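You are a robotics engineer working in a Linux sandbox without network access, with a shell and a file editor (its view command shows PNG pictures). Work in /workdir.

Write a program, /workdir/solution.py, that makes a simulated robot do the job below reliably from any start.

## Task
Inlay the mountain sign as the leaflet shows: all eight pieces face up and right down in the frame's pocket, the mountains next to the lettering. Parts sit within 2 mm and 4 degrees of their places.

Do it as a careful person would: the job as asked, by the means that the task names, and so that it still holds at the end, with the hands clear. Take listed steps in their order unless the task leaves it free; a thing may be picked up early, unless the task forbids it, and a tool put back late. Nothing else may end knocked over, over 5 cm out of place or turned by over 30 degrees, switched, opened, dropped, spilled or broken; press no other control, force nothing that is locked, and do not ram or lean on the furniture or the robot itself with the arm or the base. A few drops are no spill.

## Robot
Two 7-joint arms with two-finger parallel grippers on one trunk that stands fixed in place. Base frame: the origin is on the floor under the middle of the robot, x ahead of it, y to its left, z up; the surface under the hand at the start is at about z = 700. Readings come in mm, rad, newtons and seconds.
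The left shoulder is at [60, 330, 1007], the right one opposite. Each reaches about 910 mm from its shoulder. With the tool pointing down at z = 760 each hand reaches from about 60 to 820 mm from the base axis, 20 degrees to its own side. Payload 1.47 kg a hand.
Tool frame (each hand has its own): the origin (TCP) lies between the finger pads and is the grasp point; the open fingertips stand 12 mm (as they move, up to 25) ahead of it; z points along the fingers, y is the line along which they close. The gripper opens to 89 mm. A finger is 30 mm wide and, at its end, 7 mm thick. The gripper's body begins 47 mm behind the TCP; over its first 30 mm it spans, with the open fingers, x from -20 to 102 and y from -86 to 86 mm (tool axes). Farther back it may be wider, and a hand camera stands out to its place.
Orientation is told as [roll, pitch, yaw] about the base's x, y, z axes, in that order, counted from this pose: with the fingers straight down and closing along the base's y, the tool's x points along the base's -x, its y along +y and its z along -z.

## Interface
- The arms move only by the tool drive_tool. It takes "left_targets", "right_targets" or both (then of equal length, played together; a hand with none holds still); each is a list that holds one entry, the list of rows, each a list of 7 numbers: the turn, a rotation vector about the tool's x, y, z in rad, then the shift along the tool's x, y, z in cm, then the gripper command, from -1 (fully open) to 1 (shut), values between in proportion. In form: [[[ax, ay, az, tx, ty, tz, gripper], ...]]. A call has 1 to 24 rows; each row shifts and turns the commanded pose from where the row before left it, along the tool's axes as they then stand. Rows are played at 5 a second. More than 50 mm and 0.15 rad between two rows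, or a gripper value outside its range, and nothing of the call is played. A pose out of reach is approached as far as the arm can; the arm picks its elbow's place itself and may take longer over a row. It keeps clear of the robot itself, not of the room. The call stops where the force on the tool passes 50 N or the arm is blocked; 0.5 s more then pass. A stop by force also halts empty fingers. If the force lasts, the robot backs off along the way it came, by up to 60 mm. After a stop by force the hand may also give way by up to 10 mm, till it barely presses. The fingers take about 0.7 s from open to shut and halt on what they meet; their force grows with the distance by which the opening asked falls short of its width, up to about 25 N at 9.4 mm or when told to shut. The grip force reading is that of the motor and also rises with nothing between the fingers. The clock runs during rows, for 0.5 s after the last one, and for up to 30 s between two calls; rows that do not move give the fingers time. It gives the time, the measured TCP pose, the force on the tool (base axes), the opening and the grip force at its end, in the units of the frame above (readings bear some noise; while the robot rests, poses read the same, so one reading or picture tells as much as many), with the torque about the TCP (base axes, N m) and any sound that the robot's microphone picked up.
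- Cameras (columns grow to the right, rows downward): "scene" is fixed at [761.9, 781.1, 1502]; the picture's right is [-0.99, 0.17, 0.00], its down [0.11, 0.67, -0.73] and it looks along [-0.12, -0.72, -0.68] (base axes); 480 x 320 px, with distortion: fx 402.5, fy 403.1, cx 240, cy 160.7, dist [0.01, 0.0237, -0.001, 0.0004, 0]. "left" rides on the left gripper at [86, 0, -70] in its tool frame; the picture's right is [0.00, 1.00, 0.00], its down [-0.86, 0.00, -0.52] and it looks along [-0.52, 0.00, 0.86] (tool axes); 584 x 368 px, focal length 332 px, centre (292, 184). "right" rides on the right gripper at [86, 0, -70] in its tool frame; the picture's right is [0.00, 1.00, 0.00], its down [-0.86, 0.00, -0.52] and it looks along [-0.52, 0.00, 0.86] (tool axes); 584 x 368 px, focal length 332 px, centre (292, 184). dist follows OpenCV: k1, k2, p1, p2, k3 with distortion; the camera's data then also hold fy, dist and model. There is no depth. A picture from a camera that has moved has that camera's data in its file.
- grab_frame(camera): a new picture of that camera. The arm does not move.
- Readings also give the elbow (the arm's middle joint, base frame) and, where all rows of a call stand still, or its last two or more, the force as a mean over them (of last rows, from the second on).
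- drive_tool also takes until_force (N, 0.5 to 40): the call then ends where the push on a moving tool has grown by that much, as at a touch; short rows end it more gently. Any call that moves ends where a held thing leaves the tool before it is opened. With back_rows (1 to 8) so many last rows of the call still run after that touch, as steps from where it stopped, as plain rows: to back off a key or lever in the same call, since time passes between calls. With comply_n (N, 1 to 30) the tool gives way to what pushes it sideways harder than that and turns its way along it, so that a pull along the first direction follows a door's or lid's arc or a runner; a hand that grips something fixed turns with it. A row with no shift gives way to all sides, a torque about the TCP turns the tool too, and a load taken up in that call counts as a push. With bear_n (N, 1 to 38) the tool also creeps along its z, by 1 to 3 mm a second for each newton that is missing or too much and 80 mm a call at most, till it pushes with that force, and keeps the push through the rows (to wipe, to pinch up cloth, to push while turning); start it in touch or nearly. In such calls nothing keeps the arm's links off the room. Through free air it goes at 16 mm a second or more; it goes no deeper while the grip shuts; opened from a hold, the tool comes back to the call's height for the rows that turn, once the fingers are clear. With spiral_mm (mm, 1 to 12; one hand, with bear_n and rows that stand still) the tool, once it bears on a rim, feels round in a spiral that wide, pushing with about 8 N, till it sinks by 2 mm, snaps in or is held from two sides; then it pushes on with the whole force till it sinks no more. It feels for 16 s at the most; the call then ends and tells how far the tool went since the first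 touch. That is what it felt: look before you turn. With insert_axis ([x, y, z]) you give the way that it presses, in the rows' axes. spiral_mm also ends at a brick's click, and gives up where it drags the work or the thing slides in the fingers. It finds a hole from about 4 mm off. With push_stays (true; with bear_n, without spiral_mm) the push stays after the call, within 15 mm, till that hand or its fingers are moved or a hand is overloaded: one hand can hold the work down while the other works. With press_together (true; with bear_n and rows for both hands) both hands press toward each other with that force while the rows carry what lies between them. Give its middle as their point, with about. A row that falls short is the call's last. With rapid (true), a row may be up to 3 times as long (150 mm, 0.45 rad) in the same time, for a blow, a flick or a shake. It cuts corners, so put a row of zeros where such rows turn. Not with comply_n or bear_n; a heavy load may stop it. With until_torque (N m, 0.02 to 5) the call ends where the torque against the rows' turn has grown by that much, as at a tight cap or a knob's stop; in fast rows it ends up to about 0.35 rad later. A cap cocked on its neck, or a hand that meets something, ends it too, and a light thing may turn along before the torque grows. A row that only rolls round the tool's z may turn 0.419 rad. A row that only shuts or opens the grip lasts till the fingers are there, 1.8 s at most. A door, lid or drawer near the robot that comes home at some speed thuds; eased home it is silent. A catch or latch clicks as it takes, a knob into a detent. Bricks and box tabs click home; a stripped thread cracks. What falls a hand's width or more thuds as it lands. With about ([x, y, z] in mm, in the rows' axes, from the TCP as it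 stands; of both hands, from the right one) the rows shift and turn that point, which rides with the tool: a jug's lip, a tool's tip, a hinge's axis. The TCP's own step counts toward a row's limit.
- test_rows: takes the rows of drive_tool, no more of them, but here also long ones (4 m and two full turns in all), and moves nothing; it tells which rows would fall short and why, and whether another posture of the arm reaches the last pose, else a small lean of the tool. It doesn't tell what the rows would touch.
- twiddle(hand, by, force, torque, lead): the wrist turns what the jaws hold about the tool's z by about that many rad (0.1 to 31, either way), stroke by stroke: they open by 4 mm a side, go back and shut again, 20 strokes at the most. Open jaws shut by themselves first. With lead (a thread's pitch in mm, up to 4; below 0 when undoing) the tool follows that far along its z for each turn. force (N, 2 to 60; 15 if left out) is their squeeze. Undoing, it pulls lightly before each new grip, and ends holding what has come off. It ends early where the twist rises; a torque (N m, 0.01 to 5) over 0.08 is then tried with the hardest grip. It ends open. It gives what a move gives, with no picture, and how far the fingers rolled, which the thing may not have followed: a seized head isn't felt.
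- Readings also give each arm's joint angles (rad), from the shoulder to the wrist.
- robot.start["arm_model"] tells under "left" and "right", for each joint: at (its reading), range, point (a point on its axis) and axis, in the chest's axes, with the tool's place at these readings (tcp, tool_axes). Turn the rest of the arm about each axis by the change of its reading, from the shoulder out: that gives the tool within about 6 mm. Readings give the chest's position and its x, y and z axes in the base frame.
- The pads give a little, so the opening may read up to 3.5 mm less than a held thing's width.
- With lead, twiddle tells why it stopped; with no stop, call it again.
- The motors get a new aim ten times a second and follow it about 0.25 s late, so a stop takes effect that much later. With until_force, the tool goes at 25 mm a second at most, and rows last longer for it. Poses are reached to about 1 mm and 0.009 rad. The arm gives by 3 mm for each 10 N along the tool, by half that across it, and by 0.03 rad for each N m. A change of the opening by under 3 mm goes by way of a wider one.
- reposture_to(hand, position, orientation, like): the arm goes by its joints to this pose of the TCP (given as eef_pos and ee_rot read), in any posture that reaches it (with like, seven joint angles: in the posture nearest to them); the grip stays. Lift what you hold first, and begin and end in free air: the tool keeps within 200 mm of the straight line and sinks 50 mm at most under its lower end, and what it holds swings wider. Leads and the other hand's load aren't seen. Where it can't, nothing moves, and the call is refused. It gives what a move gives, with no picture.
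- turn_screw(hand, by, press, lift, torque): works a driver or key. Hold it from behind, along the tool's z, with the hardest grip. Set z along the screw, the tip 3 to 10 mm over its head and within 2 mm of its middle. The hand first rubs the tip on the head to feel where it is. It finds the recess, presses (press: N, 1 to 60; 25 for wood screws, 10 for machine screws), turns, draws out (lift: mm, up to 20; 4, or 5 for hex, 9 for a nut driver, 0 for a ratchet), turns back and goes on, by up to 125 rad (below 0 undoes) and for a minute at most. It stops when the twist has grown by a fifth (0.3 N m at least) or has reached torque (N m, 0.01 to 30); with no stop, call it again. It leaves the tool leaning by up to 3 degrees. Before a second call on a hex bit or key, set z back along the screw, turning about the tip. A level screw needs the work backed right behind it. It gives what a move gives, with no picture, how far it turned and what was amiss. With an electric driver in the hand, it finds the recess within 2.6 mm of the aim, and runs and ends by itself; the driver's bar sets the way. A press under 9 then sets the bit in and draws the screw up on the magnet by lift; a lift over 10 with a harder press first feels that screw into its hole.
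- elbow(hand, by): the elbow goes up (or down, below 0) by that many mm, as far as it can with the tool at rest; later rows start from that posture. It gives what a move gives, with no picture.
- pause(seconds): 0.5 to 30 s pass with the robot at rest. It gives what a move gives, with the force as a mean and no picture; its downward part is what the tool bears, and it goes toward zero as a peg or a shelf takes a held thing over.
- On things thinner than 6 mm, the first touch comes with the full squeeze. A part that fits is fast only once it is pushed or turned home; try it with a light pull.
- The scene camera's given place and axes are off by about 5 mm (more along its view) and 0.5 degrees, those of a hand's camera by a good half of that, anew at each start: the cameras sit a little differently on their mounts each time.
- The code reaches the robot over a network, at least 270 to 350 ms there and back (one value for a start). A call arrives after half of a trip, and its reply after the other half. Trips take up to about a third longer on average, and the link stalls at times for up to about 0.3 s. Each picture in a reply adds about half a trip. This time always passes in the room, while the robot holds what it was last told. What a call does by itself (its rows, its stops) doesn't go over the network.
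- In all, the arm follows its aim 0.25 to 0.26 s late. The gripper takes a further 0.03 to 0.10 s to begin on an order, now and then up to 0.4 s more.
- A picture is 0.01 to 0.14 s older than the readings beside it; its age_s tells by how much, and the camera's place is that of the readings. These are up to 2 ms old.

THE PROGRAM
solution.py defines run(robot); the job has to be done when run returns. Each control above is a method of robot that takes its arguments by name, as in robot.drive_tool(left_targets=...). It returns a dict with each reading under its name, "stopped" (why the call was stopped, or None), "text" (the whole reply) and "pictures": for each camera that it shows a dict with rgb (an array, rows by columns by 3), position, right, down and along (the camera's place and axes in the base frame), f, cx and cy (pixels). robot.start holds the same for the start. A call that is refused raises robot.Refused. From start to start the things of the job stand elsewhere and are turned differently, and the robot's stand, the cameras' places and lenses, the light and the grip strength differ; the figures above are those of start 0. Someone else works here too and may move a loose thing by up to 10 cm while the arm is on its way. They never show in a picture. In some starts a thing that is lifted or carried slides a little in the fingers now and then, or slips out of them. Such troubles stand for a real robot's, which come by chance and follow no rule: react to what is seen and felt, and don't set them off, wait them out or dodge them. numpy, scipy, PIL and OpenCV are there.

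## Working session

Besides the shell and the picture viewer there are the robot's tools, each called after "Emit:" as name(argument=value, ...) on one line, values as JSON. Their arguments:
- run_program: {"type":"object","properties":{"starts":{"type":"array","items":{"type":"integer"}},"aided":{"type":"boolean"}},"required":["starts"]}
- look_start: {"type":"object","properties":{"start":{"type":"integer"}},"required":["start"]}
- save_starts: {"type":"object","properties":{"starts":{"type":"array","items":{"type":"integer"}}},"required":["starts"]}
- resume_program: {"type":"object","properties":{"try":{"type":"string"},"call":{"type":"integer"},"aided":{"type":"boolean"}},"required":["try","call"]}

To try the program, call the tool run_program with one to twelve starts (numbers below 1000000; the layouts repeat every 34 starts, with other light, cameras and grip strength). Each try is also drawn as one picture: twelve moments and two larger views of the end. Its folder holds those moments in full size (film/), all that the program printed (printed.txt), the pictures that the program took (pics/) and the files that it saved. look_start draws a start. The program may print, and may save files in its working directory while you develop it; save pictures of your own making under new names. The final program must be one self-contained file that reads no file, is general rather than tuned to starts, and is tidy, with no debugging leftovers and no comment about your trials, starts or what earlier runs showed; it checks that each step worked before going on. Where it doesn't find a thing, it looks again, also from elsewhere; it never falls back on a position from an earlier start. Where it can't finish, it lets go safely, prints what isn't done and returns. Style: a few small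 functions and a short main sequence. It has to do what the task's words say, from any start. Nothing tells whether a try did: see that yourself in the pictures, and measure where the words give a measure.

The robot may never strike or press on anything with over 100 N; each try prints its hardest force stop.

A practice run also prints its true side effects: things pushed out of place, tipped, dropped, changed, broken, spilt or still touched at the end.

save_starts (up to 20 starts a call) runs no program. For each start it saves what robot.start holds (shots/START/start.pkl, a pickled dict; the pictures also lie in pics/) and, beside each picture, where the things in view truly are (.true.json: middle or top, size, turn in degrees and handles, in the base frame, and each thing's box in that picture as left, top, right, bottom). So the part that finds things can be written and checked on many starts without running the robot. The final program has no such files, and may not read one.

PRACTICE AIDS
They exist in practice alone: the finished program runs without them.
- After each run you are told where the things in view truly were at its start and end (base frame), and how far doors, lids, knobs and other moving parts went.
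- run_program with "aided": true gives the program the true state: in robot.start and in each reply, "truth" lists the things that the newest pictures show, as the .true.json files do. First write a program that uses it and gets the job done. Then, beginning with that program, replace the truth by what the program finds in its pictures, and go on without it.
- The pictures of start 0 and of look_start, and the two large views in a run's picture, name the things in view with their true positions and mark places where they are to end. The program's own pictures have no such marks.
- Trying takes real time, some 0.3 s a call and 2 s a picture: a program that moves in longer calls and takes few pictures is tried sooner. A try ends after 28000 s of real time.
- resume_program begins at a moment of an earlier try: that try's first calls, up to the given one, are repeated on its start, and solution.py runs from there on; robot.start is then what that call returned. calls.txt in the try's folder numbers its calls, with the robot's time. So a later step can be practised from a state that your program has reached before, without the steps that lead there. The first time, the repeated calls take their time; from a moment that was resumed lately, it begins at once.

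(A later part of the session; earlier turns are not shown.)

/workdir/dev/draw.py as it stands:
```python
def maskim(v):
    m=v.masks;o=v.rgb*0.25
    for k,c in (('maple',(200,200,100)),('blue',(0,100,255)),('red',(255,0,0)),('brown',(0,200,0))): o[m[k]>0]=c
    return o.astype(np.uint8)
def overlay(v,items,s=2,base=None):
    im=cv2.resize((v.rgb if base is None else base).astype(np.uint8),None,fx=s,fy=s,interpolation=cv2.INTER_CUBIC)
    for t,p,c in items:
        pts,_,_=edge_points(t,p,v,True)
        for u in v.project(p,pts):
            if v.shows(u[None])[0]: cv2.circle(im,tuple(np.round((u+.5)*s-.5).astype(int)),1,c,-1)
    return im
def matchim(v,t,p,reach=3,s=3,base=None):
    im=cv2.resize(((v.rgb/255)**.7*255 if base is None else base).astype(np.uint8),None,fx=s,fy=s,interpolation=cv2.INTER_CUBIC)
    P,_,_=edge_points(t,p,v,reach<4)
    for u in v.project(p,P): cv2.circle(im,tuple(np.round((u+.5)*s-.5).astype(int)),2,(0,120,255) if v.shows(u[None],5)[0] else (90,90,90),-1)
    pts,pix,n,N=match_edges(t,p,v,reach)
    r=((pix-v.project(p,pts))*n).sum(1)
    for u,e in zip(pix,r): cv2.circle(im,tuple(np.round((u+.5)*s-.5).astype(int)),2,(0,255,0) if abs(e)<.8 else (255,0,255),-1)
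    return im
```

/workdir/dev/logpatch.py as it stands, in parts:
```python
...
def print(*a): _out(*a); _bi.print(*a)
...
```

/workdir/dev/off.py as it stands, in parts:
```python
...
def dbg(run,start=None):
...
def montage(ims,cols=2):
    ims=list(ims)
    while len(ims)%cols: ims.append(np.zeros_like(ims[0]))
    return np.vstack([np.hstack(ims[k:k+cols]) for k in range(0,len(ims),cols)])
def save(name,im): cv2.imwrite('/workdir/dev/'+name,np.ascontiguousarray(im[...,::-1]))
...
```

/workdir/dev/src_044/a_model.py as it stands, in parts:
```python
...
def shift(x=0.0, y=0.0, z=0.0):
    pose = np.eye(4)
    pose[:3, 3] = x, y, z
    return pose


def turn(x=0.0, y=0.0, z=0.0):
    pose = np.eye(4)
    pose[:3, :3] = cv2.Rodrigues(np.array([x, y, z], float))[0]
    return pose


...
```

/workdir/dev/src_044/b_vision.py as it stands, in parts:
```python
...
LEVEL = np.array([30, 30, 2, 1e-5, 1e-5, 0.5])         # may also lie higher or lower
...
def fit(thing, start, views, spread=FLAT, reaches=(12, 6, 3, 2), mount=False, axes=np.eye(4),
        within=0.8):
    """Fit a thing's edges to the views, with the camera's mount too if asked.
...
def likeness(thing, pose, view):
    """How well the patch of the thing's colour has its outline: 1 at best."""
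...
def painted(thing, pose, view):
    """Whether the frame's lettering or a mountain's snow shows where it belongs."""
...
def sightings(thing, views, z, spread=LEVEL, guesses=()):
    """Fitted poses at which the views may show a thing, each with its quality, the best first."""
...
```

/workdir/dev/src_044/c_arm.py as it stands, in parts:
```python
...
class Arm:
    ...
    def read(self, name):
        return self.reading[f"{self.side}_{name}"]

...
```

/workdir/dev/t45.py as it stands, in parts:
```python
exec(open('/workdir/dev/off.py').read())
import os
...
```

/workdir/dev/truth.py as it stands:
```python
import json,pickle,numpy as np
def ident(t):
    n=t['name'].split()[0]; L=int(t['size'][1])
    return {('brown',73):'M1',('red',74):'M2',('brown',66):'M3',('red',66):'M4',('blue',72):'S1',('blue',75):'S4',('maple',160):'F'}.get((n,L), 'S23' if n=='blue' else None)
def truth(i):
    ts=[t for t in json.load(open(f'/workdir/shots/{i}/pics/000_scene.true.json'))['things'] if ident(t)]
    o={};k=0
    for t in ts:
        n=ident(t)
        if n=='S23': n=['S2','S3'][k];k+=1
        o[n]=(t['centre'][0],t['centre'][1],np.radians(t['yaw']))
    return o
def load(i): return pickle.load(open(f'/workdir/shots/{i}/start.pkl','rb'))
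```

View /workdir/runs/045_start29/film.png

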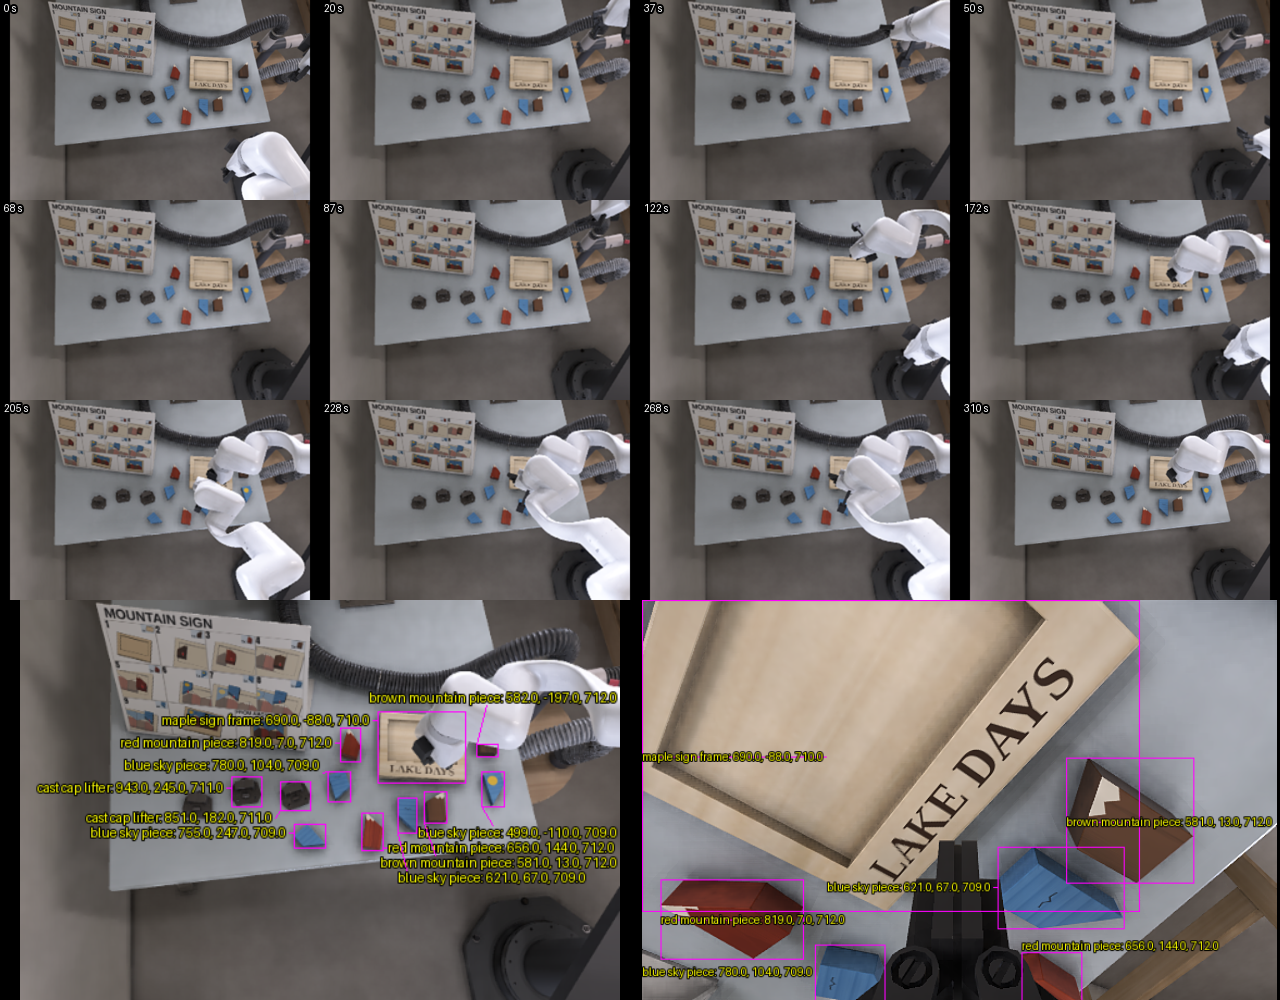

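Emit:
run_program(starts=[29])

```text
start 29: the program ran to its end; ended at 261 s after 247 calls; force stops 0; side effects: none; picture: runs/046_start29/film.png
truly, at the start (base frame, mm): maple sign frame middle [690.0, -88.0, 710.0], turned -145.0 degrees; brown mountain piece middle [582.0, -197.0, 712.0], turned -143.0 degrees; blue sky piece middle [499.0, -110.0, 709.0], turned -130.0 degrees; red mountain piece middle [656.0, 144.0, 712.0], turned -151.0 degrees; blue sky piece middle [755.0, 247.0, 709.0], turned -100.0 degrees; brown mountain piece middle [581.0, 13.0, 712.0], turned -140.0 degrees; blue sky piece middle [780.0, 104.0, 709.0], turned -125.0 degrees; red mountain piece middle [819.0, 7.0, 712.0], turned -158.0 degrees; blue sky piece middle [621.0, 67.0, 709.0], turned -145.0 degrees
truly, at the end (base frame, mm): maple sign frame middle [690.0, -88.0, 710.0], turned -145.0 degrees; brown mountain piece middle [582.0, -197.0, 712.0], turned -143.0 degrees; blue sky piece middle [499.0, -110.0, 709.0], turned -130.0 degrees; red mountain piece middle [656.0, 144.0, 712.0], turned -151.0 degrees; blue sky piece middle [755.0, 247.0, 709.0], turned -100.0 degrees; brown mountain piece middle [581.0, 13.0, 712.0], turned -140.0 degrees; blue sky piece middle [780.0, 104.0, 709.0], turned -125.0 degrees; red mountain piece middle [819.0, 7.0, 712.0], turned -158.0 degrees; blue sky piece middle [621.0, 67.0, 709.0], turned -145.0 degrees; cast cap lifter middle [851.0, 182.0, 711.0], turned -121.0 degrees; cast cap lifter middle [943.0, 245.0, 711.0], turned -133.0 degrees
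Looking again: the brown mountain piece 1 has to be found first.
Looking again: the left arm fell short.
Looking again: the left arm fell short.
Looking again: the left hand gets no good look at the frame.
Looking again: the left hand gets no good look at the frame.
Looking again: the left arm fell short.
Looking again: the left arm fell short.
Looking again: the left arm fell short.
Looking again: the left hand gets no good look at the frame.
Looking again: the left hand gets no good look at the frame.
Giving up: too many tries.
Not done: the brown mountain piece 1 is not inlaid.
Not done: the red mountain piece 2 is not inlaid.
Not done: the brown mountain piece 3 is not inlaid.
Not done: the red mountain piece 4 is not inlaid.
Not done: the blue sky piece 1 is not inlaid.
Not done: the blue sky piece 2 is not inlaid.
Not done: the blue sky piece 3 is not inlaid.
Not done: the blue sky piece 4 is not inlaid.
```

```bash
cd /workdir; grep -n "calibrated" -B3 -A28 runs/046_start29/log.txt | cut -c1-260; tail -8 runs/046_start29/log.txt | cut -c1-100 | head -3; sed -n 78,100p runs/046_start29/calls.txt | tr '\n' '|'
```

```text
16-[86 122s]   at right <673.6 -125.0 879.7 az 60.2 z -0.05,-0.09> stretch 603 roll 2.46/2.36 q [ 0.5  0.8 -0.3  1.2  0.1  1.3  2.4]
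17-[87 122s] mount 0.84 <689.9 -88.8 699.7 yaw -144.9 tilt 0.0,0.0>
18-[89 129s] touched -0.44 [-0.90 0.50 0.70] stopped in row 15 (right hand): the force on the tool changed by as mu
19:[90 132s] calibrated right <1.7 -0.4 -0.8 yaw -0.0 tilt 0.1,0.0> <690.0 -88.7 699.2 yaw -144.9 tilt 0.0,0.0>
20-[90 132s] found blue sky piece 2 0.89 <760.3 243.0 699.2 yaw -100.2 tilt -0.0,0.0>
21-[90 132s] found blue sky piece 3 0.88 <784.3 102.2 699.2 yaw -124.9 tilt -0.0,-0.0>
22-[90 132s] found blue sky piece 4 0.85 <623.9 59.3 699.2 yaw -144.6 tilt -0.0,-0.0>
23-[90 132s] found blue sky piece 1 0.82 <507.7 -113.7 699.2 yaw -129.9 tilt -0.0,0.0>
24-[90 132s] found red mountain piece 2 0.75 <654.6 150.8 699.2 yaw -151.4 tilt -0.0,0.0>
25-Looking again: the brown mountain piece 1 has to be found first.
26-  test: left hand would fall short: row 7, 8, 9 (row 7: the arm would meet the other arm; short by 13.0 mm and 0.017 rad; no clear posture reaches the last pose from here; it does with the tool turned by [-0.14, -0.506, 0.0] rad about the base axes)
27-  test: left hand would fall short: row 7, 8, 9, 10, 11 (row 7: the arm would meet the other arm; short by 6.0 mm and 0.0 rad; no clear posture reaches the last pose from here)
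28-  test: left hand would fall short: row 8, 9, 10 (row 8: the arm would meet the other arm; short by 6.0 mm and 0.0 rad; no clear posture reaches the last pose from here; it does with the tool turned by [-0.244, 0.0, -0.105] rad about the base axes)
29-  test: left hand would fall short: row 7, 8, 9, 10, 11, 12 (row 7: the arm would meet the other arm; short by 31.0 mm and 0.052 rad; no clear posture reaches the last pose from here; it does with the tool turned by [-0.105, -0.489, -0.14] rad about the bas
30-[98 167s]   at left <649.2 63.6 927.5 az -74.6 z 0.05,-0.19> stretch 563 roll -2.13/-2.13 q [0.4 0.5 0.  1.4 0.2 1.  2.1]
31-[99 167s] frame [0.85 0.00 0.00] <686.9 -90.7 699.2 yaw -145.0 tilt 0.0,0.0>
32-  test: left hand would fall short: row 3, 4, 5, 6, 7, 8, 9, 10, 11, 12, 13, 14, 15, 16 (row 3: the arm would meet the other arm; short by 7.0 mm and 0.07 rad; no clear posture reaches the last pose from here; it does with the tool turned by [0.332, -0.367,
33-  test: left hand would fall short: row 4, 5, 6, 7, 8, 9, 10, 11, 12, 13, 14, 15, 16, 17, 18, 19, 20 (row 4: the arm would meet the other arm; short by 6.0 mm and 0.087 rad; no clear posture reaches the last pose from here; it does with the tool turned by [
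34-  test: left hand would fall short: row 3, 4, 5, 6, 7, 8, 9, 10, 11, 12, 13, 14, 15, 16, 17 (row 3: the arm would meet the other arm; short by 5.0 mm and 0.052 rad; no clear posture reaches the last pose from here; it does with the tool turned by [0.157, -0
35-  test: left hand would fall short: row 5, 6, 7, 8, 9, 10, 11, 12, 13, 14, 15, 16, 17 (row 5: the arm would meet the other arm; short by 6.0 mm and 0.105 rad; no clear posture reaches the last pose from here; it does with the tool turned by [-0.157, -0.489,
36-  test: left hand would fall short: row 2, 3, 4, 5, 6 (row 2: the arm would meet the other arm; short by 10.0 mm and 0.0 rad; no clear posture reaches the last pose from here; it does with the tool turned by [-0.262, -0.454, 0.07] rad about the base axes)
37-  test: left hand would fall short: row 9, 10, 11, 12, 13, 14, 15, 16, 17, 18, 19, 20, 21, 22, 23 (row 9: the arm would meet the other arm; short by 5.0 mm and 0.087 rad; no clear posture reaches the last pose from here; it does with the tool turned by [0.2
38-  test: left hand would fall short: row 10, 11, 12, 13, 14, 15, 16, 17, 18, 19, 20, 21, 22, 23, 24 (row 10: the arm would meet the other arm; short by 3.0 mm and 0.07 rad; no clear posture reaches the last pose from here; it does with the tool turned by [0.
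39-  test: left hand would fall short: row 6, 7, 8, 9, 10, 11, 12, 13, 14, 15, 16, 17, 18, 19, 20, 21, 22, 23, 24 (row 6: the arm would meet the other arm; short by 7.0 mm and 0.227 rad; no clear posture reaches the last pose from here; it does with the tool t
40-  test: left hand would fall short: row 2, 3, 4, 5, 6 (row 2: the arm would meet the other arm; short by 15.0 mm and 0.035 rad; no clear posture reaches the last pose from here; it does with the tool turned by [-0.454, -0.262, 0.0] rad about the base axes)
41-  test: left hand would fall short: row 3, 4, 5, 6 (row 3: the arm would meet the other arm; short by 22.0 mm and 0.017 rad; another posture of the arm reaches the last pose)
42-Looking again: the left arm fell short.
43-Looking again: the left arm fell short.
44-[116 180s] frame [0.80 0.00 0.00] <685.1 -90.4 699.2 yaw -145.0 tilt 0.0,0.0>
45-  test: left hand would fall short: row 3, 4, 5, 6, 7, 8, 9, 10, 11, 12, 13, 14 (row 3: the arm would meet the other arm; short by 7.0 mm and 0.07 rad; no clear posture reaches the last pose from here; it does with the tool turned by [0.349, -0.367, 0.14] r
46-  test: left hand would fall short: row 4, 5, 6, 7, 8, 9, 10, 11, 12, 13, 14, 15, 16 (row 4: the arm would meet the other arm; short by 10.0 mm and 0.122 rad; no clear posture reaches the last pose from here; it does with the tool turned by [0.227, -0.454, 
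47-  test: left hand would fall short: row 5, 6, 7, 8, 9, 10, 11, 12, 13, 14, 15, 16, 17, 18, 19, 20 (row 5: the arm would meet the other arm; short by 6.0 mm and 0.105 rad; no clear posture reaches the last pose from here; it does with the tool turned by [-0.
Not done: the brown mountain piece 1 is not inlaid.
Not done: the red mountain piece 2 is not inlaid.
Not done: the brown mountain piece 3 is not inlaid.
78 107.5 s grab_frame|79 110.0 s test_rows|80 114.2 s drive_tool|81 114.6 s grab_frame|82 115.2 s test_rows|83 118.4 s drive_tool|84 118.8 s grab_frame|85 119.3 s test_rows|86 122.0 s drive_tool|87 122.3 s grab_frame|88 125.5 s drive_tool|89 129.4 s drive_tool|90 131.6 s drive_tool|91 155.7 s drive_tool|92 156.1 s test_rows|93 156.4 s test_rows|94 156.8 s test_rows|95 157.2 s test_rows|96 157.5 s test_rows|97 163.2 s drive_tool|98 167.2 s drive_tool|99 167.6 s grab_frame|100 168.7 s test_rows|
```

```bash
cd /workdir; head -16 runs/046_start29/log.txt | cut -c1-230; cat > dev/t46.py <<'E'
exec(open('/workdir/dev/off.py').read())
b,V,d=dbg('046_start29')
ims=[]
F=shift(690,-88.7,699.2)@turn(z=np.radians(-144.9))
sel=[v for v in V if v.n<75][3::3][:7]
for v in sel:
    v.arm.mount=v.arm.given_mount
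    print(v.n,v.arm.side,v.arm.white,[round(s[0],2) for s in sightings(b.frame,[v],700.0,LEVEL)],end=' ')
    p,s=fit(b.frame,F,[v],LEVEL,(6,3,2)); print('support',round(s,2),'like',round(likeness(b.frame,p,v),2),'painted',painted(b.frame,p,v))
    im=v.rgb.copy(); m=v.masks['maple']>0; im[m]=im[m]*0.6+np.array([0,100,0]); cv2.putText(im,str(v.n),(5,20),0,.6,(255,255,0)); ims.append(im.astype(np.uint8))
save('x.png',cv2.resize(montage(ims,2),None,fx=.8,fy=.8))
E
python3 dev/t46.py
```

```text
[2 0s] frame [0.81 0.00 0.00] <691.1 -96.4 699.0 yaw -144.5 tilt -0.0,-0.0>
[5 7s]   at left <311.1 344.2 1040.9 az 29.8 z -0.00,-0.00> stretch 332 roll 2.68/2.29 q [ 0.6 -0.9 -0.4  2.5 -0.3  1.5 -2.3]
[9 14s]   at right <592.3 -196.8 1029.3 az -59.9 z -0.15,0.26> stretch 565 roll -2.01/-2.18 q [ 0.7  0.4 -0.8  1.4  0.6  1.6 -2.2]
[18 24s]   at right <388.0 104.8 1029.8 az -30.0 z 0.08,-0.05> stretch 538 roll -1.63/-1.71 q [ 1.4  0.2 -0.5  1.6  0.   1.3 -1.7]
[27 34s]   at right <592.4 -96.3 1031.9 az -59.8 z 0.22,-0.38> stretch 564 roll -1.42/-1.57 q [ 1.1  0.4 -0.7  1.5 -0.2  1.3 -1.6]
[36 44s]   at right <393.8 103.0 1031.2 az -30.2 z 0.59,-0.34> stretch 526 roll -1.23/-1.27 q [ 1.6  0.3 -0.4  1.7 -0.6  1.4 -1.3]
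[45 55s]   at right <491.5 104.2 1029.0 az -89.8 z 0.00,0.29> stretch 546 roll -0.95/-1.07 q [ 1.2  0.3 -0.6  1.5  0.5  1.2 -1.1]
[55 69s]   at right <590.2 -396.8 1032.0 az 89.4 z 0.00,0.68> stretch 557 roll 1.09/0.89 q [ 0.3  0.6 -1.   1.4  1.1  1.9  0.9]
[65 81s]   at right <692.1 -295.1 1031.4 az 30.2 z 0.59,0.35> stretch 467 roll 2.08/1.94 q [ 0.5  0.2 -0.5  1.9  0.9  0.6  1.9]
[72 87s] frame [0.00 0.00 0.00 0.00 0.00] <303.2 -475.2 699.0 yaw 134.8 tilt -0.0,0.0>
[73 101s]   at right <309.5 -344.8 1038.4 az 59.7 z 0.01,-0.00> stretch 327 roll 2.04/2.29 q [ 0.4 -0.9 -0.3  2.5 -0.2  1.5  2.3]
[77 107s]   at left <388.1 153.4 1043.4 az 0.3 z 0.00,0.00> stretch 410 roll 2.64/2.70 q [ 0.3 -0.4  0.2  2.2  0.1  1.3 -2.7]
[78 107s] frame [0.83 0.00 0.00] <690.8 -95.5 699.0 yaw -144.8 tilt -0.0,-0.0>
[80 114s]   at right <697.0 -103.0 860.6 az 150.0 z 0.17,-0.10> stretch 577 roll 1.01/1.00 q [ 0.4  0.7 -0.   1.4 -0.2  1.   1. ]
[83 118s]   at right <689.5 -152.9 848.2 az 90.1 z 0.00,0.15> stretch 575 roll 1.71/1.67 q [ 0.3  0.7 -0.1  1.4  0.2  1.   1.7]
[86 122s]   at right <673.6 -125.0 879.7 az 60.2 z -0.05,-0.09> stretch 603 roll 2.46/2.36 q [ 0.5  0.8 -0.3  1.2  0.1  1.3  2.4]
10 right [121. 132. 136.] [0.0] support 0.87 like 0.16 painted True
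19 right [121. 132. 136.] [] support 0.38 like 0.06 painted False
28 right [121. 132. 136.] [0.0] support 1.0 like 0.02 painted False
37 right [121. 132. 136.] [] support 0.3 like 0.04 painted True
46 right [121. 132. 136.] [] support 0.82 like 0.13 painted True
57 right [121. 132. 136.] [] support 0.41 like 0.07 painted True
66 right [121. 132. 136.] [] support 0.58 like 0.0 painted False
```

View /workdir/dev/x.png

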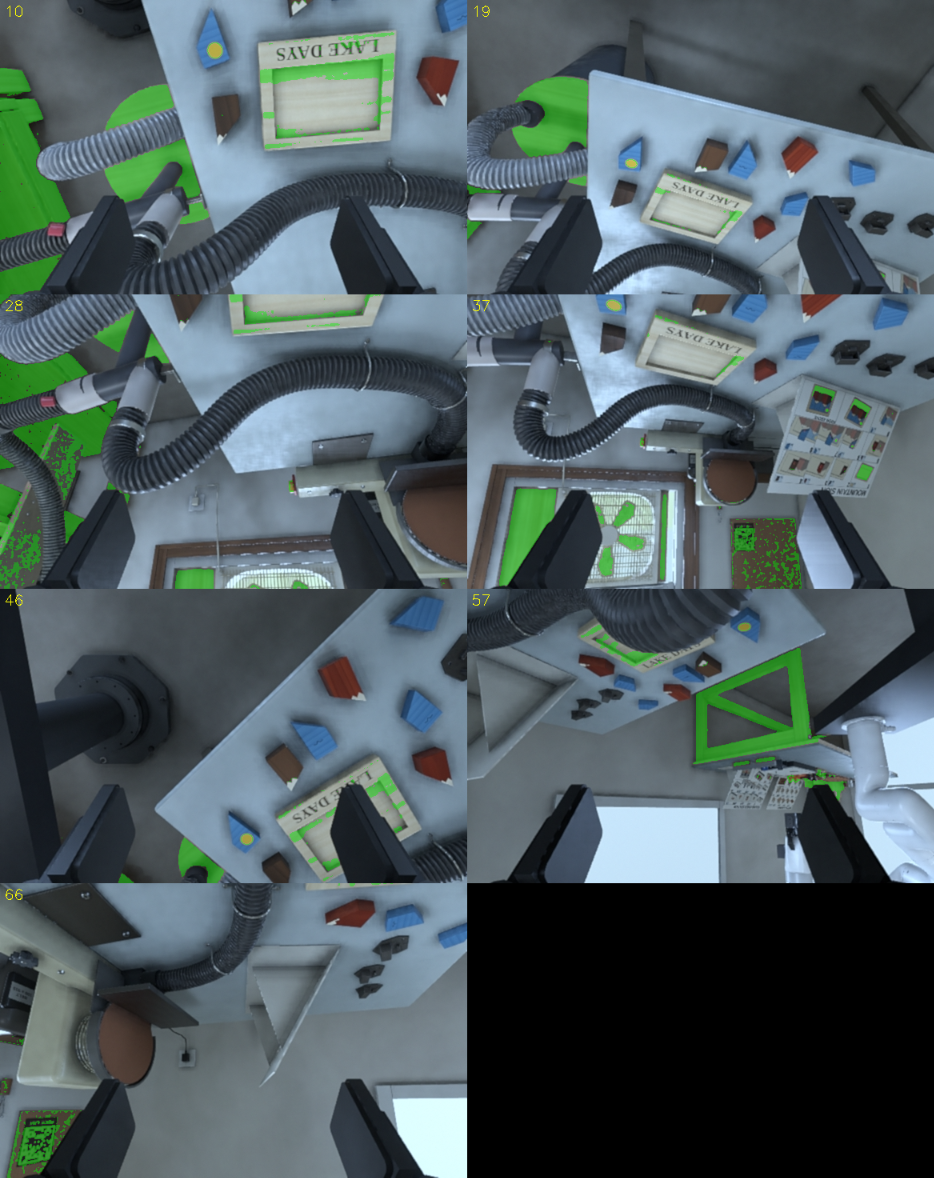

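```bash
cd /workdir; wc -l src/*.py; cat src/b_vision.py
```

```text
  175 src/a_model.py
  494 src/b_vision.py
  234 src/c_arm.py
  493 src/d_plan.py
  273 src/e_job.py
  338 src/f_work.py
 2007 total
# ---------------------------------------------------------------- seeing

def camera_pose(picture):
    pose = shift(*picture["position"])
    axes = np.array([picture["right"], picture["down"], picture["along"]]).T
    pose[:3, :3] = Rotation.from_matrix(axes).as_matrix()
    return pose


def table_white(rgb):
    """The colour of the bright, neutral part of a picture."""
    top = rgb.max(2).astype(float)
    neutral = top - rgb.min(2) < 0.2 * top
    return np.median(rgb[neutral & (top >= np.percentile(top[neutral], 60))], axis=0)


def colour_masks(rgb, white):
    r, g, b = np.moveaxis((cv2.GaussianBlur(rgb, (0, 0), 0.7) + 3) / white, 2, 0)
    warm, yellow, bright = np.log(r / g), np.log(g / b), np.maximum(r, b)
    masks = {
        "blue": ((warm + yellow < -0.36) & (bright > 0.2)) | ((yellow > 0.65) & (warm < 0.4)),
        "red": warm > 0.56,
        "brown": (warm - 0.6 * yellow > 0.09) & (warm > 0.16) & (warm < 0.56) & (bright < 0.9),
        "maple": (warm + yellow > 0.15) & (yellow > 0.06) & (yellow < 0.45)
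                 & (warm - 0.6 * yellow < 0.09) & (bright > 0.4),
    }
    return {name: mask.astype(np.float32) for name, mask in masks.items()}


def sample(image, pixels):
    return map_coordinates(image, [pixels[..., 1], pixels[..., 0]], order=1, mode="nearest")


class Relief:
    """The heights of the table and of flat things on it, drawn a little lean in 1 mm cells."""
    CORNER = np.array([0, -800])

    def __init__(self, things, level):
        self.things = things
        heights = np.full((1600, 1200), level, np.float32)
        for thing in things:
            tops = [(thing.outline, thing.height)]
            if isinstance(thing, Frame):
                tops.append((rectangle(*POCKET), FLOOR))
            for outline, z in tops if slant(thing.pose) < 0.1 else []:
                top = apply(thing.pose, at_height(outline, z))
                cells = np.round(top[:, :2] - self.CORNER).astype(np.int32)
                cv2.fillConvexPoly(heights, cells, top[:, 2].min())
        heights = cv2.morphologyEx(heights, cv2.MORPH_CLOSE, np.ones((3, 3), np.uint8))
        self.heights = cv2.erode(heights, np.ones((5, 5), np.uint8))

    def depth(self, points):
        """How far points lie under the surface."""
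        x, y = np.moveaxis(np.round(points[..., :2] - self.CORNER).astype(int), -1, 0)
        return self.heights[y.clip(0, 1599), x.clip(0, 1199)] - points[..., 2]

    def covers(self, points, eye):
        sight = unit(eye - points)
        return np.any([self.depth(points + way * sight) > 1.5 for way in (2, 7, 13, 21, 32)], 0)


class View:
    """A picture from a hand camera, with the pose that the hand had."""

    def __init__(self, arm, picture):
        self.arm = arm
        self.rgb = picture["rgb"].astype(np.float32)
        self.hand = camera_pose(picture) @ inverse(arm.given_mount)
        self.hand[:3, 3] = arm.read("eef_pos")      # the place that the moves are counted from
        self.focal = picture["f"]
        self.centre = np.array([picture["cx"], picture["cy"]]) - 0.5
        self.size = np.array(self.rgb.shape[1::-1])
        self.masks = colour_masks(self.rgb, arm.white)
        self.relief = None
        self.hidden = np.zeros(self.rgb.shape[:2], np.uint8)
        for box, side in itertools.product(hand_boxes(arm.read("finger_gap"))[:3], (1, -1)):
            self.hide(self.hand, np.array(list(itertools.product(*box.T))) * [1, side, 1], 1)

    def hide(self, pose, corners, margin):
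        hull = cv2.convexHull(np.round(self.project(pose, corners)).astype(np.int32))
        cv2.fillConvexPoly(self.hidden, hull, 1)
        cv2.polylines(self.hidden, [hull], True, 1, 2 * margin)

    def behind(self, things, points=np.zeros((0, 3))):
        """The same view without the parts that these things, and those at these points, cover."""
        view = copy.copy(self)
        view.hidden = self.hidden.copy()
        for thing in things:
            view.hide(thing.pose, thing.corners, 4)
        seen = apply(inverse(self.camera), points)
        seen = seen[(seen[:, 2] > 15) & (np.linalg.norm(seen, axis=1) < 250)]
        for (column, row), depth in zip(self.pixels(seen).astype(int).tolist(), seen[:, 2]):
            cv2.circle(view.hidden, (column, row), int(6 * self.focal / depth), 1, -1)
        return view

    def among(self, relief):
        """The same view without the points that lie behind this relief."""
        view = copy.copy(self)
        view.relief = relief
        return view

    @property
    def camera(self):
        return self.hand @ self.arm.mount

    def pixels(self, seen):
        """Pixels of points given in the camera's axes."""
        return seen[:, :2] / np.maximum(seen[:, 2:], 5) * self.focal + self.centre

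    def project(self, pose, points):
        return self.pixels(apply(inverse(self.camera) @ pose, points))

    def rays(self, pixels):
        return np.c_[(pixels - self.centre) / self.focal, np.ones(len(pixels))]

    def point_at(self, pixel, z):
        """Where a pixel's ray comes down to a height, or None."""
        camera = self.camera
        ray = camera[:3, :3] @ self.rays(np.array([pixel]))[0]
        return camera[:3, 3] + ray * (z - camera[2, 3]) / ray[2] if ray[2] < -0.2 else None

    def shows(self, pixels, margin=0):
        inside = ((pixels >= margin) & (pixels <= self.size - 1 - margin)).all(axis=-1)
        return inside & (sample(self.hidden, pixels) == 0)


def edge_points(thing, pose, view, inner):
    """Points on a thing's outline in a view, and on its inner edges if asked.

    Returns them with their edges' directions and the normals away from the thing's colour.
    """
    eye = (inverse(pose) @ view.camera)[:3, 3]
    found = []
    for edges, is_lip in ((thing.edges, False), (thing.lips if inner else [], True)):
        for a, b, one, other in edges:
            sight, along = unit(eye - (a + b) / 2), unit(b - a)
            least, most = sorted([one @ sight, other @ sight])
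            out = unit(np.cross(along, sight))
            out *= np.sign(out @ (one + other if least <= 0 else other))
            if most < 0.05:
                continue
            if is_lip:
                offset = 0
            elif least <= 0:
                offset = thing.rounding * out
            elif inner and least > 0.12 and not thing.lips:
                offset = thing.rounding * unit(one + other)
            else:
                continue
            length = np.linalg.norm(np.diff(view.project(pose, np.array([a, b])), axis=0))
            steps = np.linspace(0, 1, int(np.clip(length / 8, 2, 24)) + 2)[1:-1, None]
            points = a + steps * (b - a) + offset
            found += [(p, along, out) for p in points[~thing.snowy(points)]]
    found = np.array(found).reshape(-1, 3, 3)
    if view.relief:
        found = found[~view.relief.covers(apply(pose, found[:, 0]), view.camera[:3, 3])]
    return np.moveaxis(found[view.shows(view.project(pose, found[:, 0]), 5)], 1, 0)


def match_edges(thing, pose, view, reach):
    """Look across each edge for its place in the picture: by colour if far, by contrast if near.

    Returns the matched points, their pixels and normals, and how many points were looked for.
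    """
    near = reach < 5
    points, along, out = edge_points(thing, pose, view, near)
    pixels = view.project(pose, points)
    tangent = unit(view.project(pose, points + along) - pixels)
    normal = tangent[:, ::-1] * [1, -1]
    normal *= np.sign(((view.project(pose, points + out) - pixels) * normal).sum(1))[:, None]
    offsets = np.arange(-reach - 3, reach + 3.1, 0.5)
    grid = (pixels[:, None, None] + offsets[:, None, None] * normal[:, None, None]
            + np.arange(-3, 4, 1.5)[:, None] * tangent[:, None, None])
    if near:
        rgb = np.stack([sample(view.rgb[..., c], grid).mean(2) for c in range(3)], axis=-1)
        energy = gaussian_filter1d(np.square(np.gradient(rgb, axis=1)).sum(2), 1.6, axis=1)
        strength = np.sqrt(energy[:, 6:-6]) / 2
    else:
        own = sample(view.masks[thing.colour], grid).mean(2)
        strength = own[:, 3:-9] + own[:, 1:-11] - own[:, 9:-3] - own[:, 11:-1]
    offsets, index = offsets[6:-6], np.arange(len(points))
    best = (strength * (1 - 0.3 * (offsets / reach) ** 2)).argmax(1).clip(1, len(offsets) - 2)
    low, peak, high = (strength[index, best + k] for k in (-1, 0, 1))
    fine = (0.5 * (low - high) / np.minimum(low - 2 * peak + high, -1e-6)).clip(-1, 1)
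    matched = pixels + normal * (offsets[best] + 0.5 * fine)[:, None]
    return points[peak > 1], matched[peak > 1], normal[peak > 1], len(points)


def solve(residuals, x, spread, scale):
    """Robust Gauss-Newton steps from x, held back by the spread expected of each unknown."""
    stiffness = np.diag(1 / np.square(spread))
    for softness in (4, 2, 1, 1):
        now = residuals(x)
        slope = np.array([residuals(x + 1e-4 * e) - now for e in np.eye(len(x))]).T / 1e-4
        weight = 1 / (1 + (now / (scale * softness)) ** 2) ** 2 / (2 * scale) ** 2
        x = x - np.linalg.solve((slope.T * weight) @ slope + stiffness,
                                (slope.T * weight) @ now + stiffness @ x)
    return x


FLAT = np.array([30, 30, 1e-3, 1e-5, 1e-5, 0.5])       # spreads: may only slide and turn
LEVEL = np.array([30, 30, 2, 1e-5, 1e-5, 0.5])         # may also lie higher or lower
SETTLED = np.array([30, 30, 0.1, 1e-5, 1e-5, 0.5])
FREE = np.array([30, 30, 20, 0.4, 0.4, 0.5])
MOUNT = np.array([3, 3, 3, 0.007, 0.007, 0.007])


def fit(thing, start, views, spread=FLAT, reaches=(12, 6, 3, 2), mount=False, axes=np.eye(4),
        within=0.8):
    """Fit a thing's edges to the views, with the camera's mount too if asked.

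    The spreads count along the given axes, which ride with the thing. Returns the pose and
    the share of the edge points that lie within so many pixels of an edge in the pictures.
    """
    arm, spread = views[0].arm, np.r_[spread, MOUNT] if mount else spread
    x = np.zeros(len(spread))

    def place(x):
        if mount:
            arm.mount = arm.given_mount @ twist(x[6:])
        return start @ axes @ twist(x[:6]) @ inverse(axes)

    def residuals(x):
        pose = place(x)
        return np.concatenate([((view.project(pose, points) - pixels) * normal).sum(1)
                               for view, (points, pixels, normal, _) in zip(views, matches)])

    for reach in reaches:
        matches = [match_edges(thing, place(x), view, reach) for view in views]
        x = solve(residuals, x, spread, reach / 4)
    return place(x), (np.abs(residuals(x)) < within).sum() / max(12, sum(m[3] for m in matches))


def stencil(thing, pose, view):
    """Weights that add up a colour mask to 1 where the thing lies so, and their corner pixel."""
    hull = cv2.convexHull(view.project(pose, thing.corners).astype(np.float32))[:, 0]
    border = max(2, int(0.1 * np.sqrt(cv2.contourArea(hull))))
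    corner = np.floor(hull.min(0)).astype(int) - border
    body = np.zeros((np.ceil(hull.max(0)).astype(int) - corner + border + 1)[::-1], np.uint8)
    cv2.fillConvexPoly(body, np.round((hull - corner) * 8).astype(np.int32), 1, shift=3)
    ring = cv2.dilate(body, np.ones((2 * border + 1,) * 2, np.uint8)) - body
    if isinstance(thing, Frame):
        pocket = view.project(pose, at_height(rectangle(*POCKET), RIM))
        cv2.fillConvexPoly(body, np.round(pocket - corner).astype(np.int32), 0)
    elif thing.peak is not None:
        snow = view.project(pose, np.r_[thing.face[thing.snowy(thing.face)], [thing.peak]])
        cv2.fillConvexPoly(body, cv2.convexHull(np.round(snow - corner).astype(np.int32)), 0)
    return (body / body.sum() - ring / ring.sum()).astype(np.float32), corner


def window(image, corner, size):
    """A part of an image, filled up with zeros beyond its borders."""
    move = np.array([[1, 0, -corner[0]], [0, 1, -corner[1]]], float)
    return cv2.warpAffine(image, move, tuple(int(n) for n in size), flags=cv2.INTER_NEAREST)


def likeness(thing, pose, view):
    """How well the patch of the thing's colour has its outline: 1 at best."""
    middle = apply(inverse(view.camera) @ pose, np.zeros((1, 3)))
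    if middle[0, 2] < 60 or np.abs(view.pixels(middle) - view.centre).max() > view.centre[0]:
        return 0.0
    weights, corner = stencil(thing, pose, view)
    return float((window(view.masks[thing.colour], corner, weights.shape[::-1]) * weights).sum())


def candidates(thing, view, z):
    """Rough poses of a thing lying flat, the best few for each patch of its colour."""
    mask = view.masks[thing.colour]
    patches = cv2.morphologyEx(mask, cv2.MORPH_OPEN, np.ones((5, 5), np.uint8)).astype(np.uint8)
    _, _, stats, middles = cv2.connectedComponentsWithStats(patches)
    for (_, _, w, h, area), middle in zip(stats[1:], middles[1:]):
        spot = view.point_at(middle, z + thing.height / 2)
        if spot is None or np.hypot(*spot[:2]) > 1100:
            continue
        place = shift(spot[0], spot[1], z)
        expected = (stencil(thing, place, view)[0] > 0).sum()
        if not 0.4 * expected < area < 5 * expected:
            continue
        found = []
        for yaw in around(36):
            weights, corner = stencil(thing, place @ turn(z=yaw), view)
            slack = np.array([w, h]) // 2
            part = window(mask, corner - slack, weights.shape[::-1] + 2 * slack)
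            _, score, _, where = cv2.minMaxLoc(cv2.matchTemplate(part, weights, cv2.TM_CCORR))
            spot = view.point_at(middle + where - slack, z + thing.height / 2)
            if spot is not None and score > 0.45:
                found.append((score, shift(spot[0], spot[1], z) @ turn(z=yaw)))
        kept = []
        for _, pose in sorted(found, key=lambda f: -f[0]):
            if len(kept) < 3 and not any(alike(pose, other, 20, 0.5) for other in kept):
                kept.append(pose)
        yield from kept


def painted(thing, pose, view):
    """Whether the frame's lettering or a mountain's snow shows where it belongs."""
    if isinstance(thing, Frame):
        strip = np.mgrid[-67:-55:1.0, -70:70:1.0][::-1].reshape(2, -1).T
        grey = sample(view.rgb[..., 1], view.project(pose, at_height(strip, RIM))).reshape(12, -1)
        return np.median(np.abs(grey[:, 4:] - grey[:, :-4]).mean(0)) > 0.06 * grey.mean()
    if thing.peak is None:
        return True
    grey = sample(view.rgb[..., 1], view.project(pose, thing.face))
    snow = np.linalg.norm(thing.face - thing.peak, axis=1) < 13
    own = sample(view.masks[thing.colour], view.project(pose, thing.face[snow]))
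    return own.mean() < 0.5 and np.median(grey[snow]) > 1.6 * np.median(grey[~snow])


def quality(thing, pose, views, support):
    """How sure a fit is, from 0 to 1."""
    if not any(painted(thing, pose, view) for view in views):
        return 0.0
    return (support + np.mean([likeness(thing, pose, view) for view in views])) / 2


def sightings(thing, views, z, spread=LEVEL, guesses=()):
    """Fitted poses at which the views may show a thing, each with its quality, the best first."""
    found = []
    for view in views:
        for pose in [*guesses, *candidates(thing, view, z)]:
            if any(alike(pose, other, 8, 0.2) for _, other in found):
                continue
            pose, _ = fit(thing, pose, [view], reaches=(12, 6))
            shown = [v for v in views if v is view or v.shows(v.project(pose, thing.face)).all()]
            pose, support = fit(thing, pose, shown, spread, reaches=(6, 3, 2))
            found.append((quality(thing, pose, shown, support), pose))
    return sorted(found, key=lambda f: -f[0])


class Evidence:
    """What a view says for or against many poses of a piece at once."""

    def __init__(self, view, piece):
        self.view, self.piece = view, piece
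        own = view.masks[piece.colour]
        self.own = cv2.morphologyEx(own, cv2.MORPH_CLOSE, np.ones((9, 9), np.uint8))
        known = [thing for thing in view.relief.things if thing.colour == piece.colour]
        self.unexplained = cv2.morphologyEx(own * (1 - view.behind(known).hidden), cv2.MORPH_OPEN,
                                            np.ones((3, 3), np.uint8))
        grey = cv2.GaussianBlur(np.log(view.rgb + 20) * 60 - 150, (0, 0), 0.7).clip(0, 255)
        edges = cv2.Canny(grey.astype(np.uint8), 8, 16, L2gradient=True) > 0
        dx, dy = (cv2.Sobel(grey, -1, *order) for order in ((1, 0), (0, 1)))
        across = np.arctan2(2 * (dx * dy).sum(2), (dx ** 2 - dy ** 2).sum(2))
        layers = [edges & (np.cos(across - k * np.pi / 6) >= 0.85) for k in range(12)]
        self.distance = np.array([cv2.distanceTransform(np.uint8(~layer), cv2.DIST_L2, 3)
                                  for layer in layers])       # to edges of each direction

    def look_up(self, image, pixels, *layer):
        column, row = np.moveaxis(np.round(pixels).clip(0, self.view.size - 1).astype(int), -1, 0)
        return image[(*layer, row, column)]

    def project(self, points):
        return self.view.project(np.eye(4), points.reshape(-1, 3)).reshape(*points.shape[:-1], 2)

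    def covered(self, points):
        return ((self.look_up(self.view.hidden, self.project(points)) > 0)
                | self.view.relief.covers(points, self.view.camera[:3, 3]))

    def votes(self, points):
        """For each point, above zero if it shows the piece's colour, below if it shows another."""
        pixels = self.project(points)
        votes = 2 * self.look_up(self.own, pixels) + self.look_up(self.unexplained, pixels) - 2
        return np.where(self.view.shows(pixels), votes, 0)

    def score(self, poses, blur):
        """High where edges lie on edges, the piece's colour is inside and none is left outside."""
        piece, eye = self.piece, self.view.camera[:3, 3]
        a, b, one, other = np.moveaxis(np.array(piece.edges), 1, 0)
        sight = np.einsum("nji,nj->ni", poses[:, :3, :3], eye - poses[:, :3, 3])[:, None] - a
        facing = ((sight * one).sum(2) > 0) | ((sight * other).sum(2) > 0)
        start, end = apply_each(poses, a), apply_each(poses, b)
        way = self.project(end) - self.project(start)
        layer = np.round(np.arctan2(-way[..., 0], way[..., 1]) * 12 / np.pi).astype(int) % 12
        points = start + np.linspace(0.1, 0.9, 5)[:, None, None, None] * (end - start)
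        weight = facing * np.linalg.norm(way, axis=2) * ~self.covered(points) / 5
        near = np.exp(-self.look_up(self.distance, self.project(points), layer) / blur)
        middle = piece.corners.mean(0)
        inner = apply_each(poses, middle + 0.75 * (piece.corners - middle))
        outer = apply_each(poses, middle + 1.3 * (np.r_[piece.corners, (a + b) / 2] - middle))
        filled = np.maximum(self.look_up(self.own, self.project(inner)), self.covered(inner))
        return ((near * weight).sum((0, 2)) / (weight.sum((0, 2)) + 40) + 0.5 * filled.mean(1)
                - 0.3 * self.look_up(self.unexplained, self.project(outer)).mean(1))

    def gain(self, pose):
        """The share of the piece's outline that holds colour which nothing else explains."""
        hull = np.zeros(self.own.shape, np.uint8)
        corners = np.round(self.view.project(pose, self.piece.corners)).astype(np.int32)
        cv2.fillConvexPoly(hull, cv2.convexHull(corners), 1)
        return (self.unexplained * hull).sum() / max(1, hull.sum())


def scattered(random, count, distance, angles):
    poses = np.tile(np.eye(4), (count, 1, 1))
    poses[:, :3, :3] = Rotation.from_rotvec(random.normal(size=(count, 3)) * angles).as_matrix()
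    poses[:, :3, 3] = random.normal(size=(count, 3)) * distance
    return poses


def plausibility(evidence, poses, blur):
    """The views' mean score for each pose, less if the piece would sink into something or float."""
    relief, piece = evidence[0].view.relief, evidence[0].piece
    sunk = relief.depth(apply_each(poses, piece.shell[::5])).max(1)
    return (np.mean([e.score(poses, blur) for e in evidence], axis=0)
            - np.maximum(np.maximum(sunk - blur, -sunk - 3 * blur), 0) / 30)


def best_poses(evidence, middles, tilts, random, count=6000):
    """Try many poses near these middles and tilts, and refine ever fewer of them, down to two."""
    under = shift(z=-evidence[0].piece.height / 2)
    poses = (scattered(random, count, 0, [0, 0, 9]) @ scattered(random, count, 2, [0.25, 0.25, 0])
             @ random.choice(tilts, count))
    poses[:, :3, 3] += random.choice(middles, count)
    poses = poses[np.argsort(-plausibility(evidence, poses @ under, 6))[:60]]
    for size in np.geomspace(4, 0.6, 14):
        tried = poses @ scattered(random, 20 * len(poses), size, size / 25).reshape(20, -1, 4, 4)
        tried[0] = poses
        merit = plausibility(evidence, tried.reshape(-1, 4, 4) @ under, 1 + size).reshape(20, -1)
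        order = np.argsort(-merit.max(0))[:int(0.85 * len(poses)) + 1]
        poses = tried[merit.argmax(0)[order], order]
    return list(poses[:2] @ under)


def locate(piece, views, spot, level, guesses):
    """The merit, edge support and pose of the best fit for a piece that lies anyhow near a spot."""
    def ranked(pose, spread, bonus=0.0):
        pose, support = fit(piece, pose, views, spread, (4, 3, 2))
        gain = np.mean([e.gain(pose) for e in evidence])
        return support + plausibility(evidence, pose[None], 1.5)[0] + gain + bonus, support, pose

    random, evidence = np.random.default_rng(0), [Evidence(view, piece) for view in views]
    grid = np.mgrid[-130:130:4, -130:130:4, 8:62:4].reshape(3, -1).T + [*spot, level]
    middles = grid[(sum(e.votes(grid) for e in evidence) >= 2) & (views[0].relief.depth(grid) < -6)]
    face_up, face_down = [np.eye(4)], [turn(x=np.pi)]
    kinds = [face_up, face_up, face_down, tipped(piece, np.pi / 2), scattered(random, 6000, 0, 3)]
    loose = [ranked(pose, FREE) for tilts in (kinds if len(middles) >= 10 else [])
             for pose in best_poses(evidence, middles, tilts, random)]
    floors = [shift(*pose[:2, 3], z) @ turn(z=heading(pose)) for _, _, pose in loose
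              for z in (level, level + FLOOR) if slant(pose) < 0.15 and abs(pose[2, 3] - z) < 5]
    found = loose + [ranked(pose, FLAT, bonus=0.2) for pose in guesses + floors]
    log("    rank", *[r[0] for r in sorted(found, key=lambda r: -r[0])[:4]])
    return max(found, key=lambda f: f[0], default=(0, 0, None))


def detail(view, coarse):
    """A view's brightness without what is coarser than so many pixels."""
    grey = 330 * np.sqrt(view.rgb.mean(2) / float(view.arm.white.mean()))
    return cv2.GaussianBlur(grey, (0, 0), 0.8) - cv2.GaussianBlur(grey, (0, 0), coarse)


def edge_image(image, least=15):
    grey = (128 + image / 2).clip(0, 255).astype(np.uint8)
    return cv2.Canny(grey, least, 1.5 * least, L2gradient=True)


def stereo(first, others):
    """Points on sharp edges, in the first camera's axes, from a sweep over depths."""
    def near_edges(image):
        return cv2.blur(image, (7, 7))[rows, columns]

    lens = np.c_[np.eye(3, 2) * first.focal, [*first.centre, 1]]
    own = detail(first, 3)
    sharp = edge_image(detail(first, 30)) & cv2.dilate(edge_image(own), np.ones((2, 2), np.uint8))
    rows, columns = np.nonzero(sharp * (1 - cv2.dilate(first.hidden, np.ones((15, 15), np.uint8))))
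    nearness = np.linspace(1 / 900, 1 / 170, 240)
    scores = np.ones((len(others), len(nearness), len(rows)), np.float32)
    for view, score in zip(others, scores):
        between, image = inverse(view.camera) @ first.camera, detail(view, 3)
        for k, near in enumerate(nearness):
            warp = lens @ (between[:3, :3] + np.outer(between[:3, 3], [0, 0, near])) @ inverse(lens)
            seen = cv2.warpPerspective(image, warp, own.shape[::-1],
                                       flags=cv2.INTER_LINEAR | cv2.WARP_INVERSE_MAP)
            score[k] = 2 * near_edges(seen * own) / (near_edges(seen ** 2 + own ** 2) + 1)
    worst, scores = scores.min(0), scores.mean(0)
    best, index = scores.argmax(0).clip(1, len(nearness) - 2), np.arange(len(rows))
    low, peak, high = (scores[best + k, index] for k in (-1, 0, 1))
    rival = np.where(np.abs(np.arange(len(nearness))[:, None] - best) > 4, worst, -1).max(0)
    fine = (0.5 * (low - high) / np.minimum(low - 2 * peak + high, -1e-6)).clip(-1, 1)
    depth = 1 / (nearness[best] + fine * (nearness[1] - nearness[0]))
    sure = worst[best, index] > np.maximum(0.72, rival + 0.1)
    points = (first.rays(np.c_[columns, rows]) * depth[:, None])[sure]
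    return points[cKDTree(points).query_ball_point(points, 8, return_length=True) >= 5]


def witnessed(points, views):
    """For each point, how many of the views show its place, and how many show an edge there."""
    counts = np.zeros((len(points), 2))
    for view in views:
        pixels = view.project(np.eye(4), points)
        distance = cv2.distanceTransform(255 - edge_image(detail(view, 30), 10), cv2.DIST_L2, 3)
        shown = view.shows(pixels, 5)
        counts += np.c_[shown, shown & (sample(distance, pixels) < 3)]
    return counts
```

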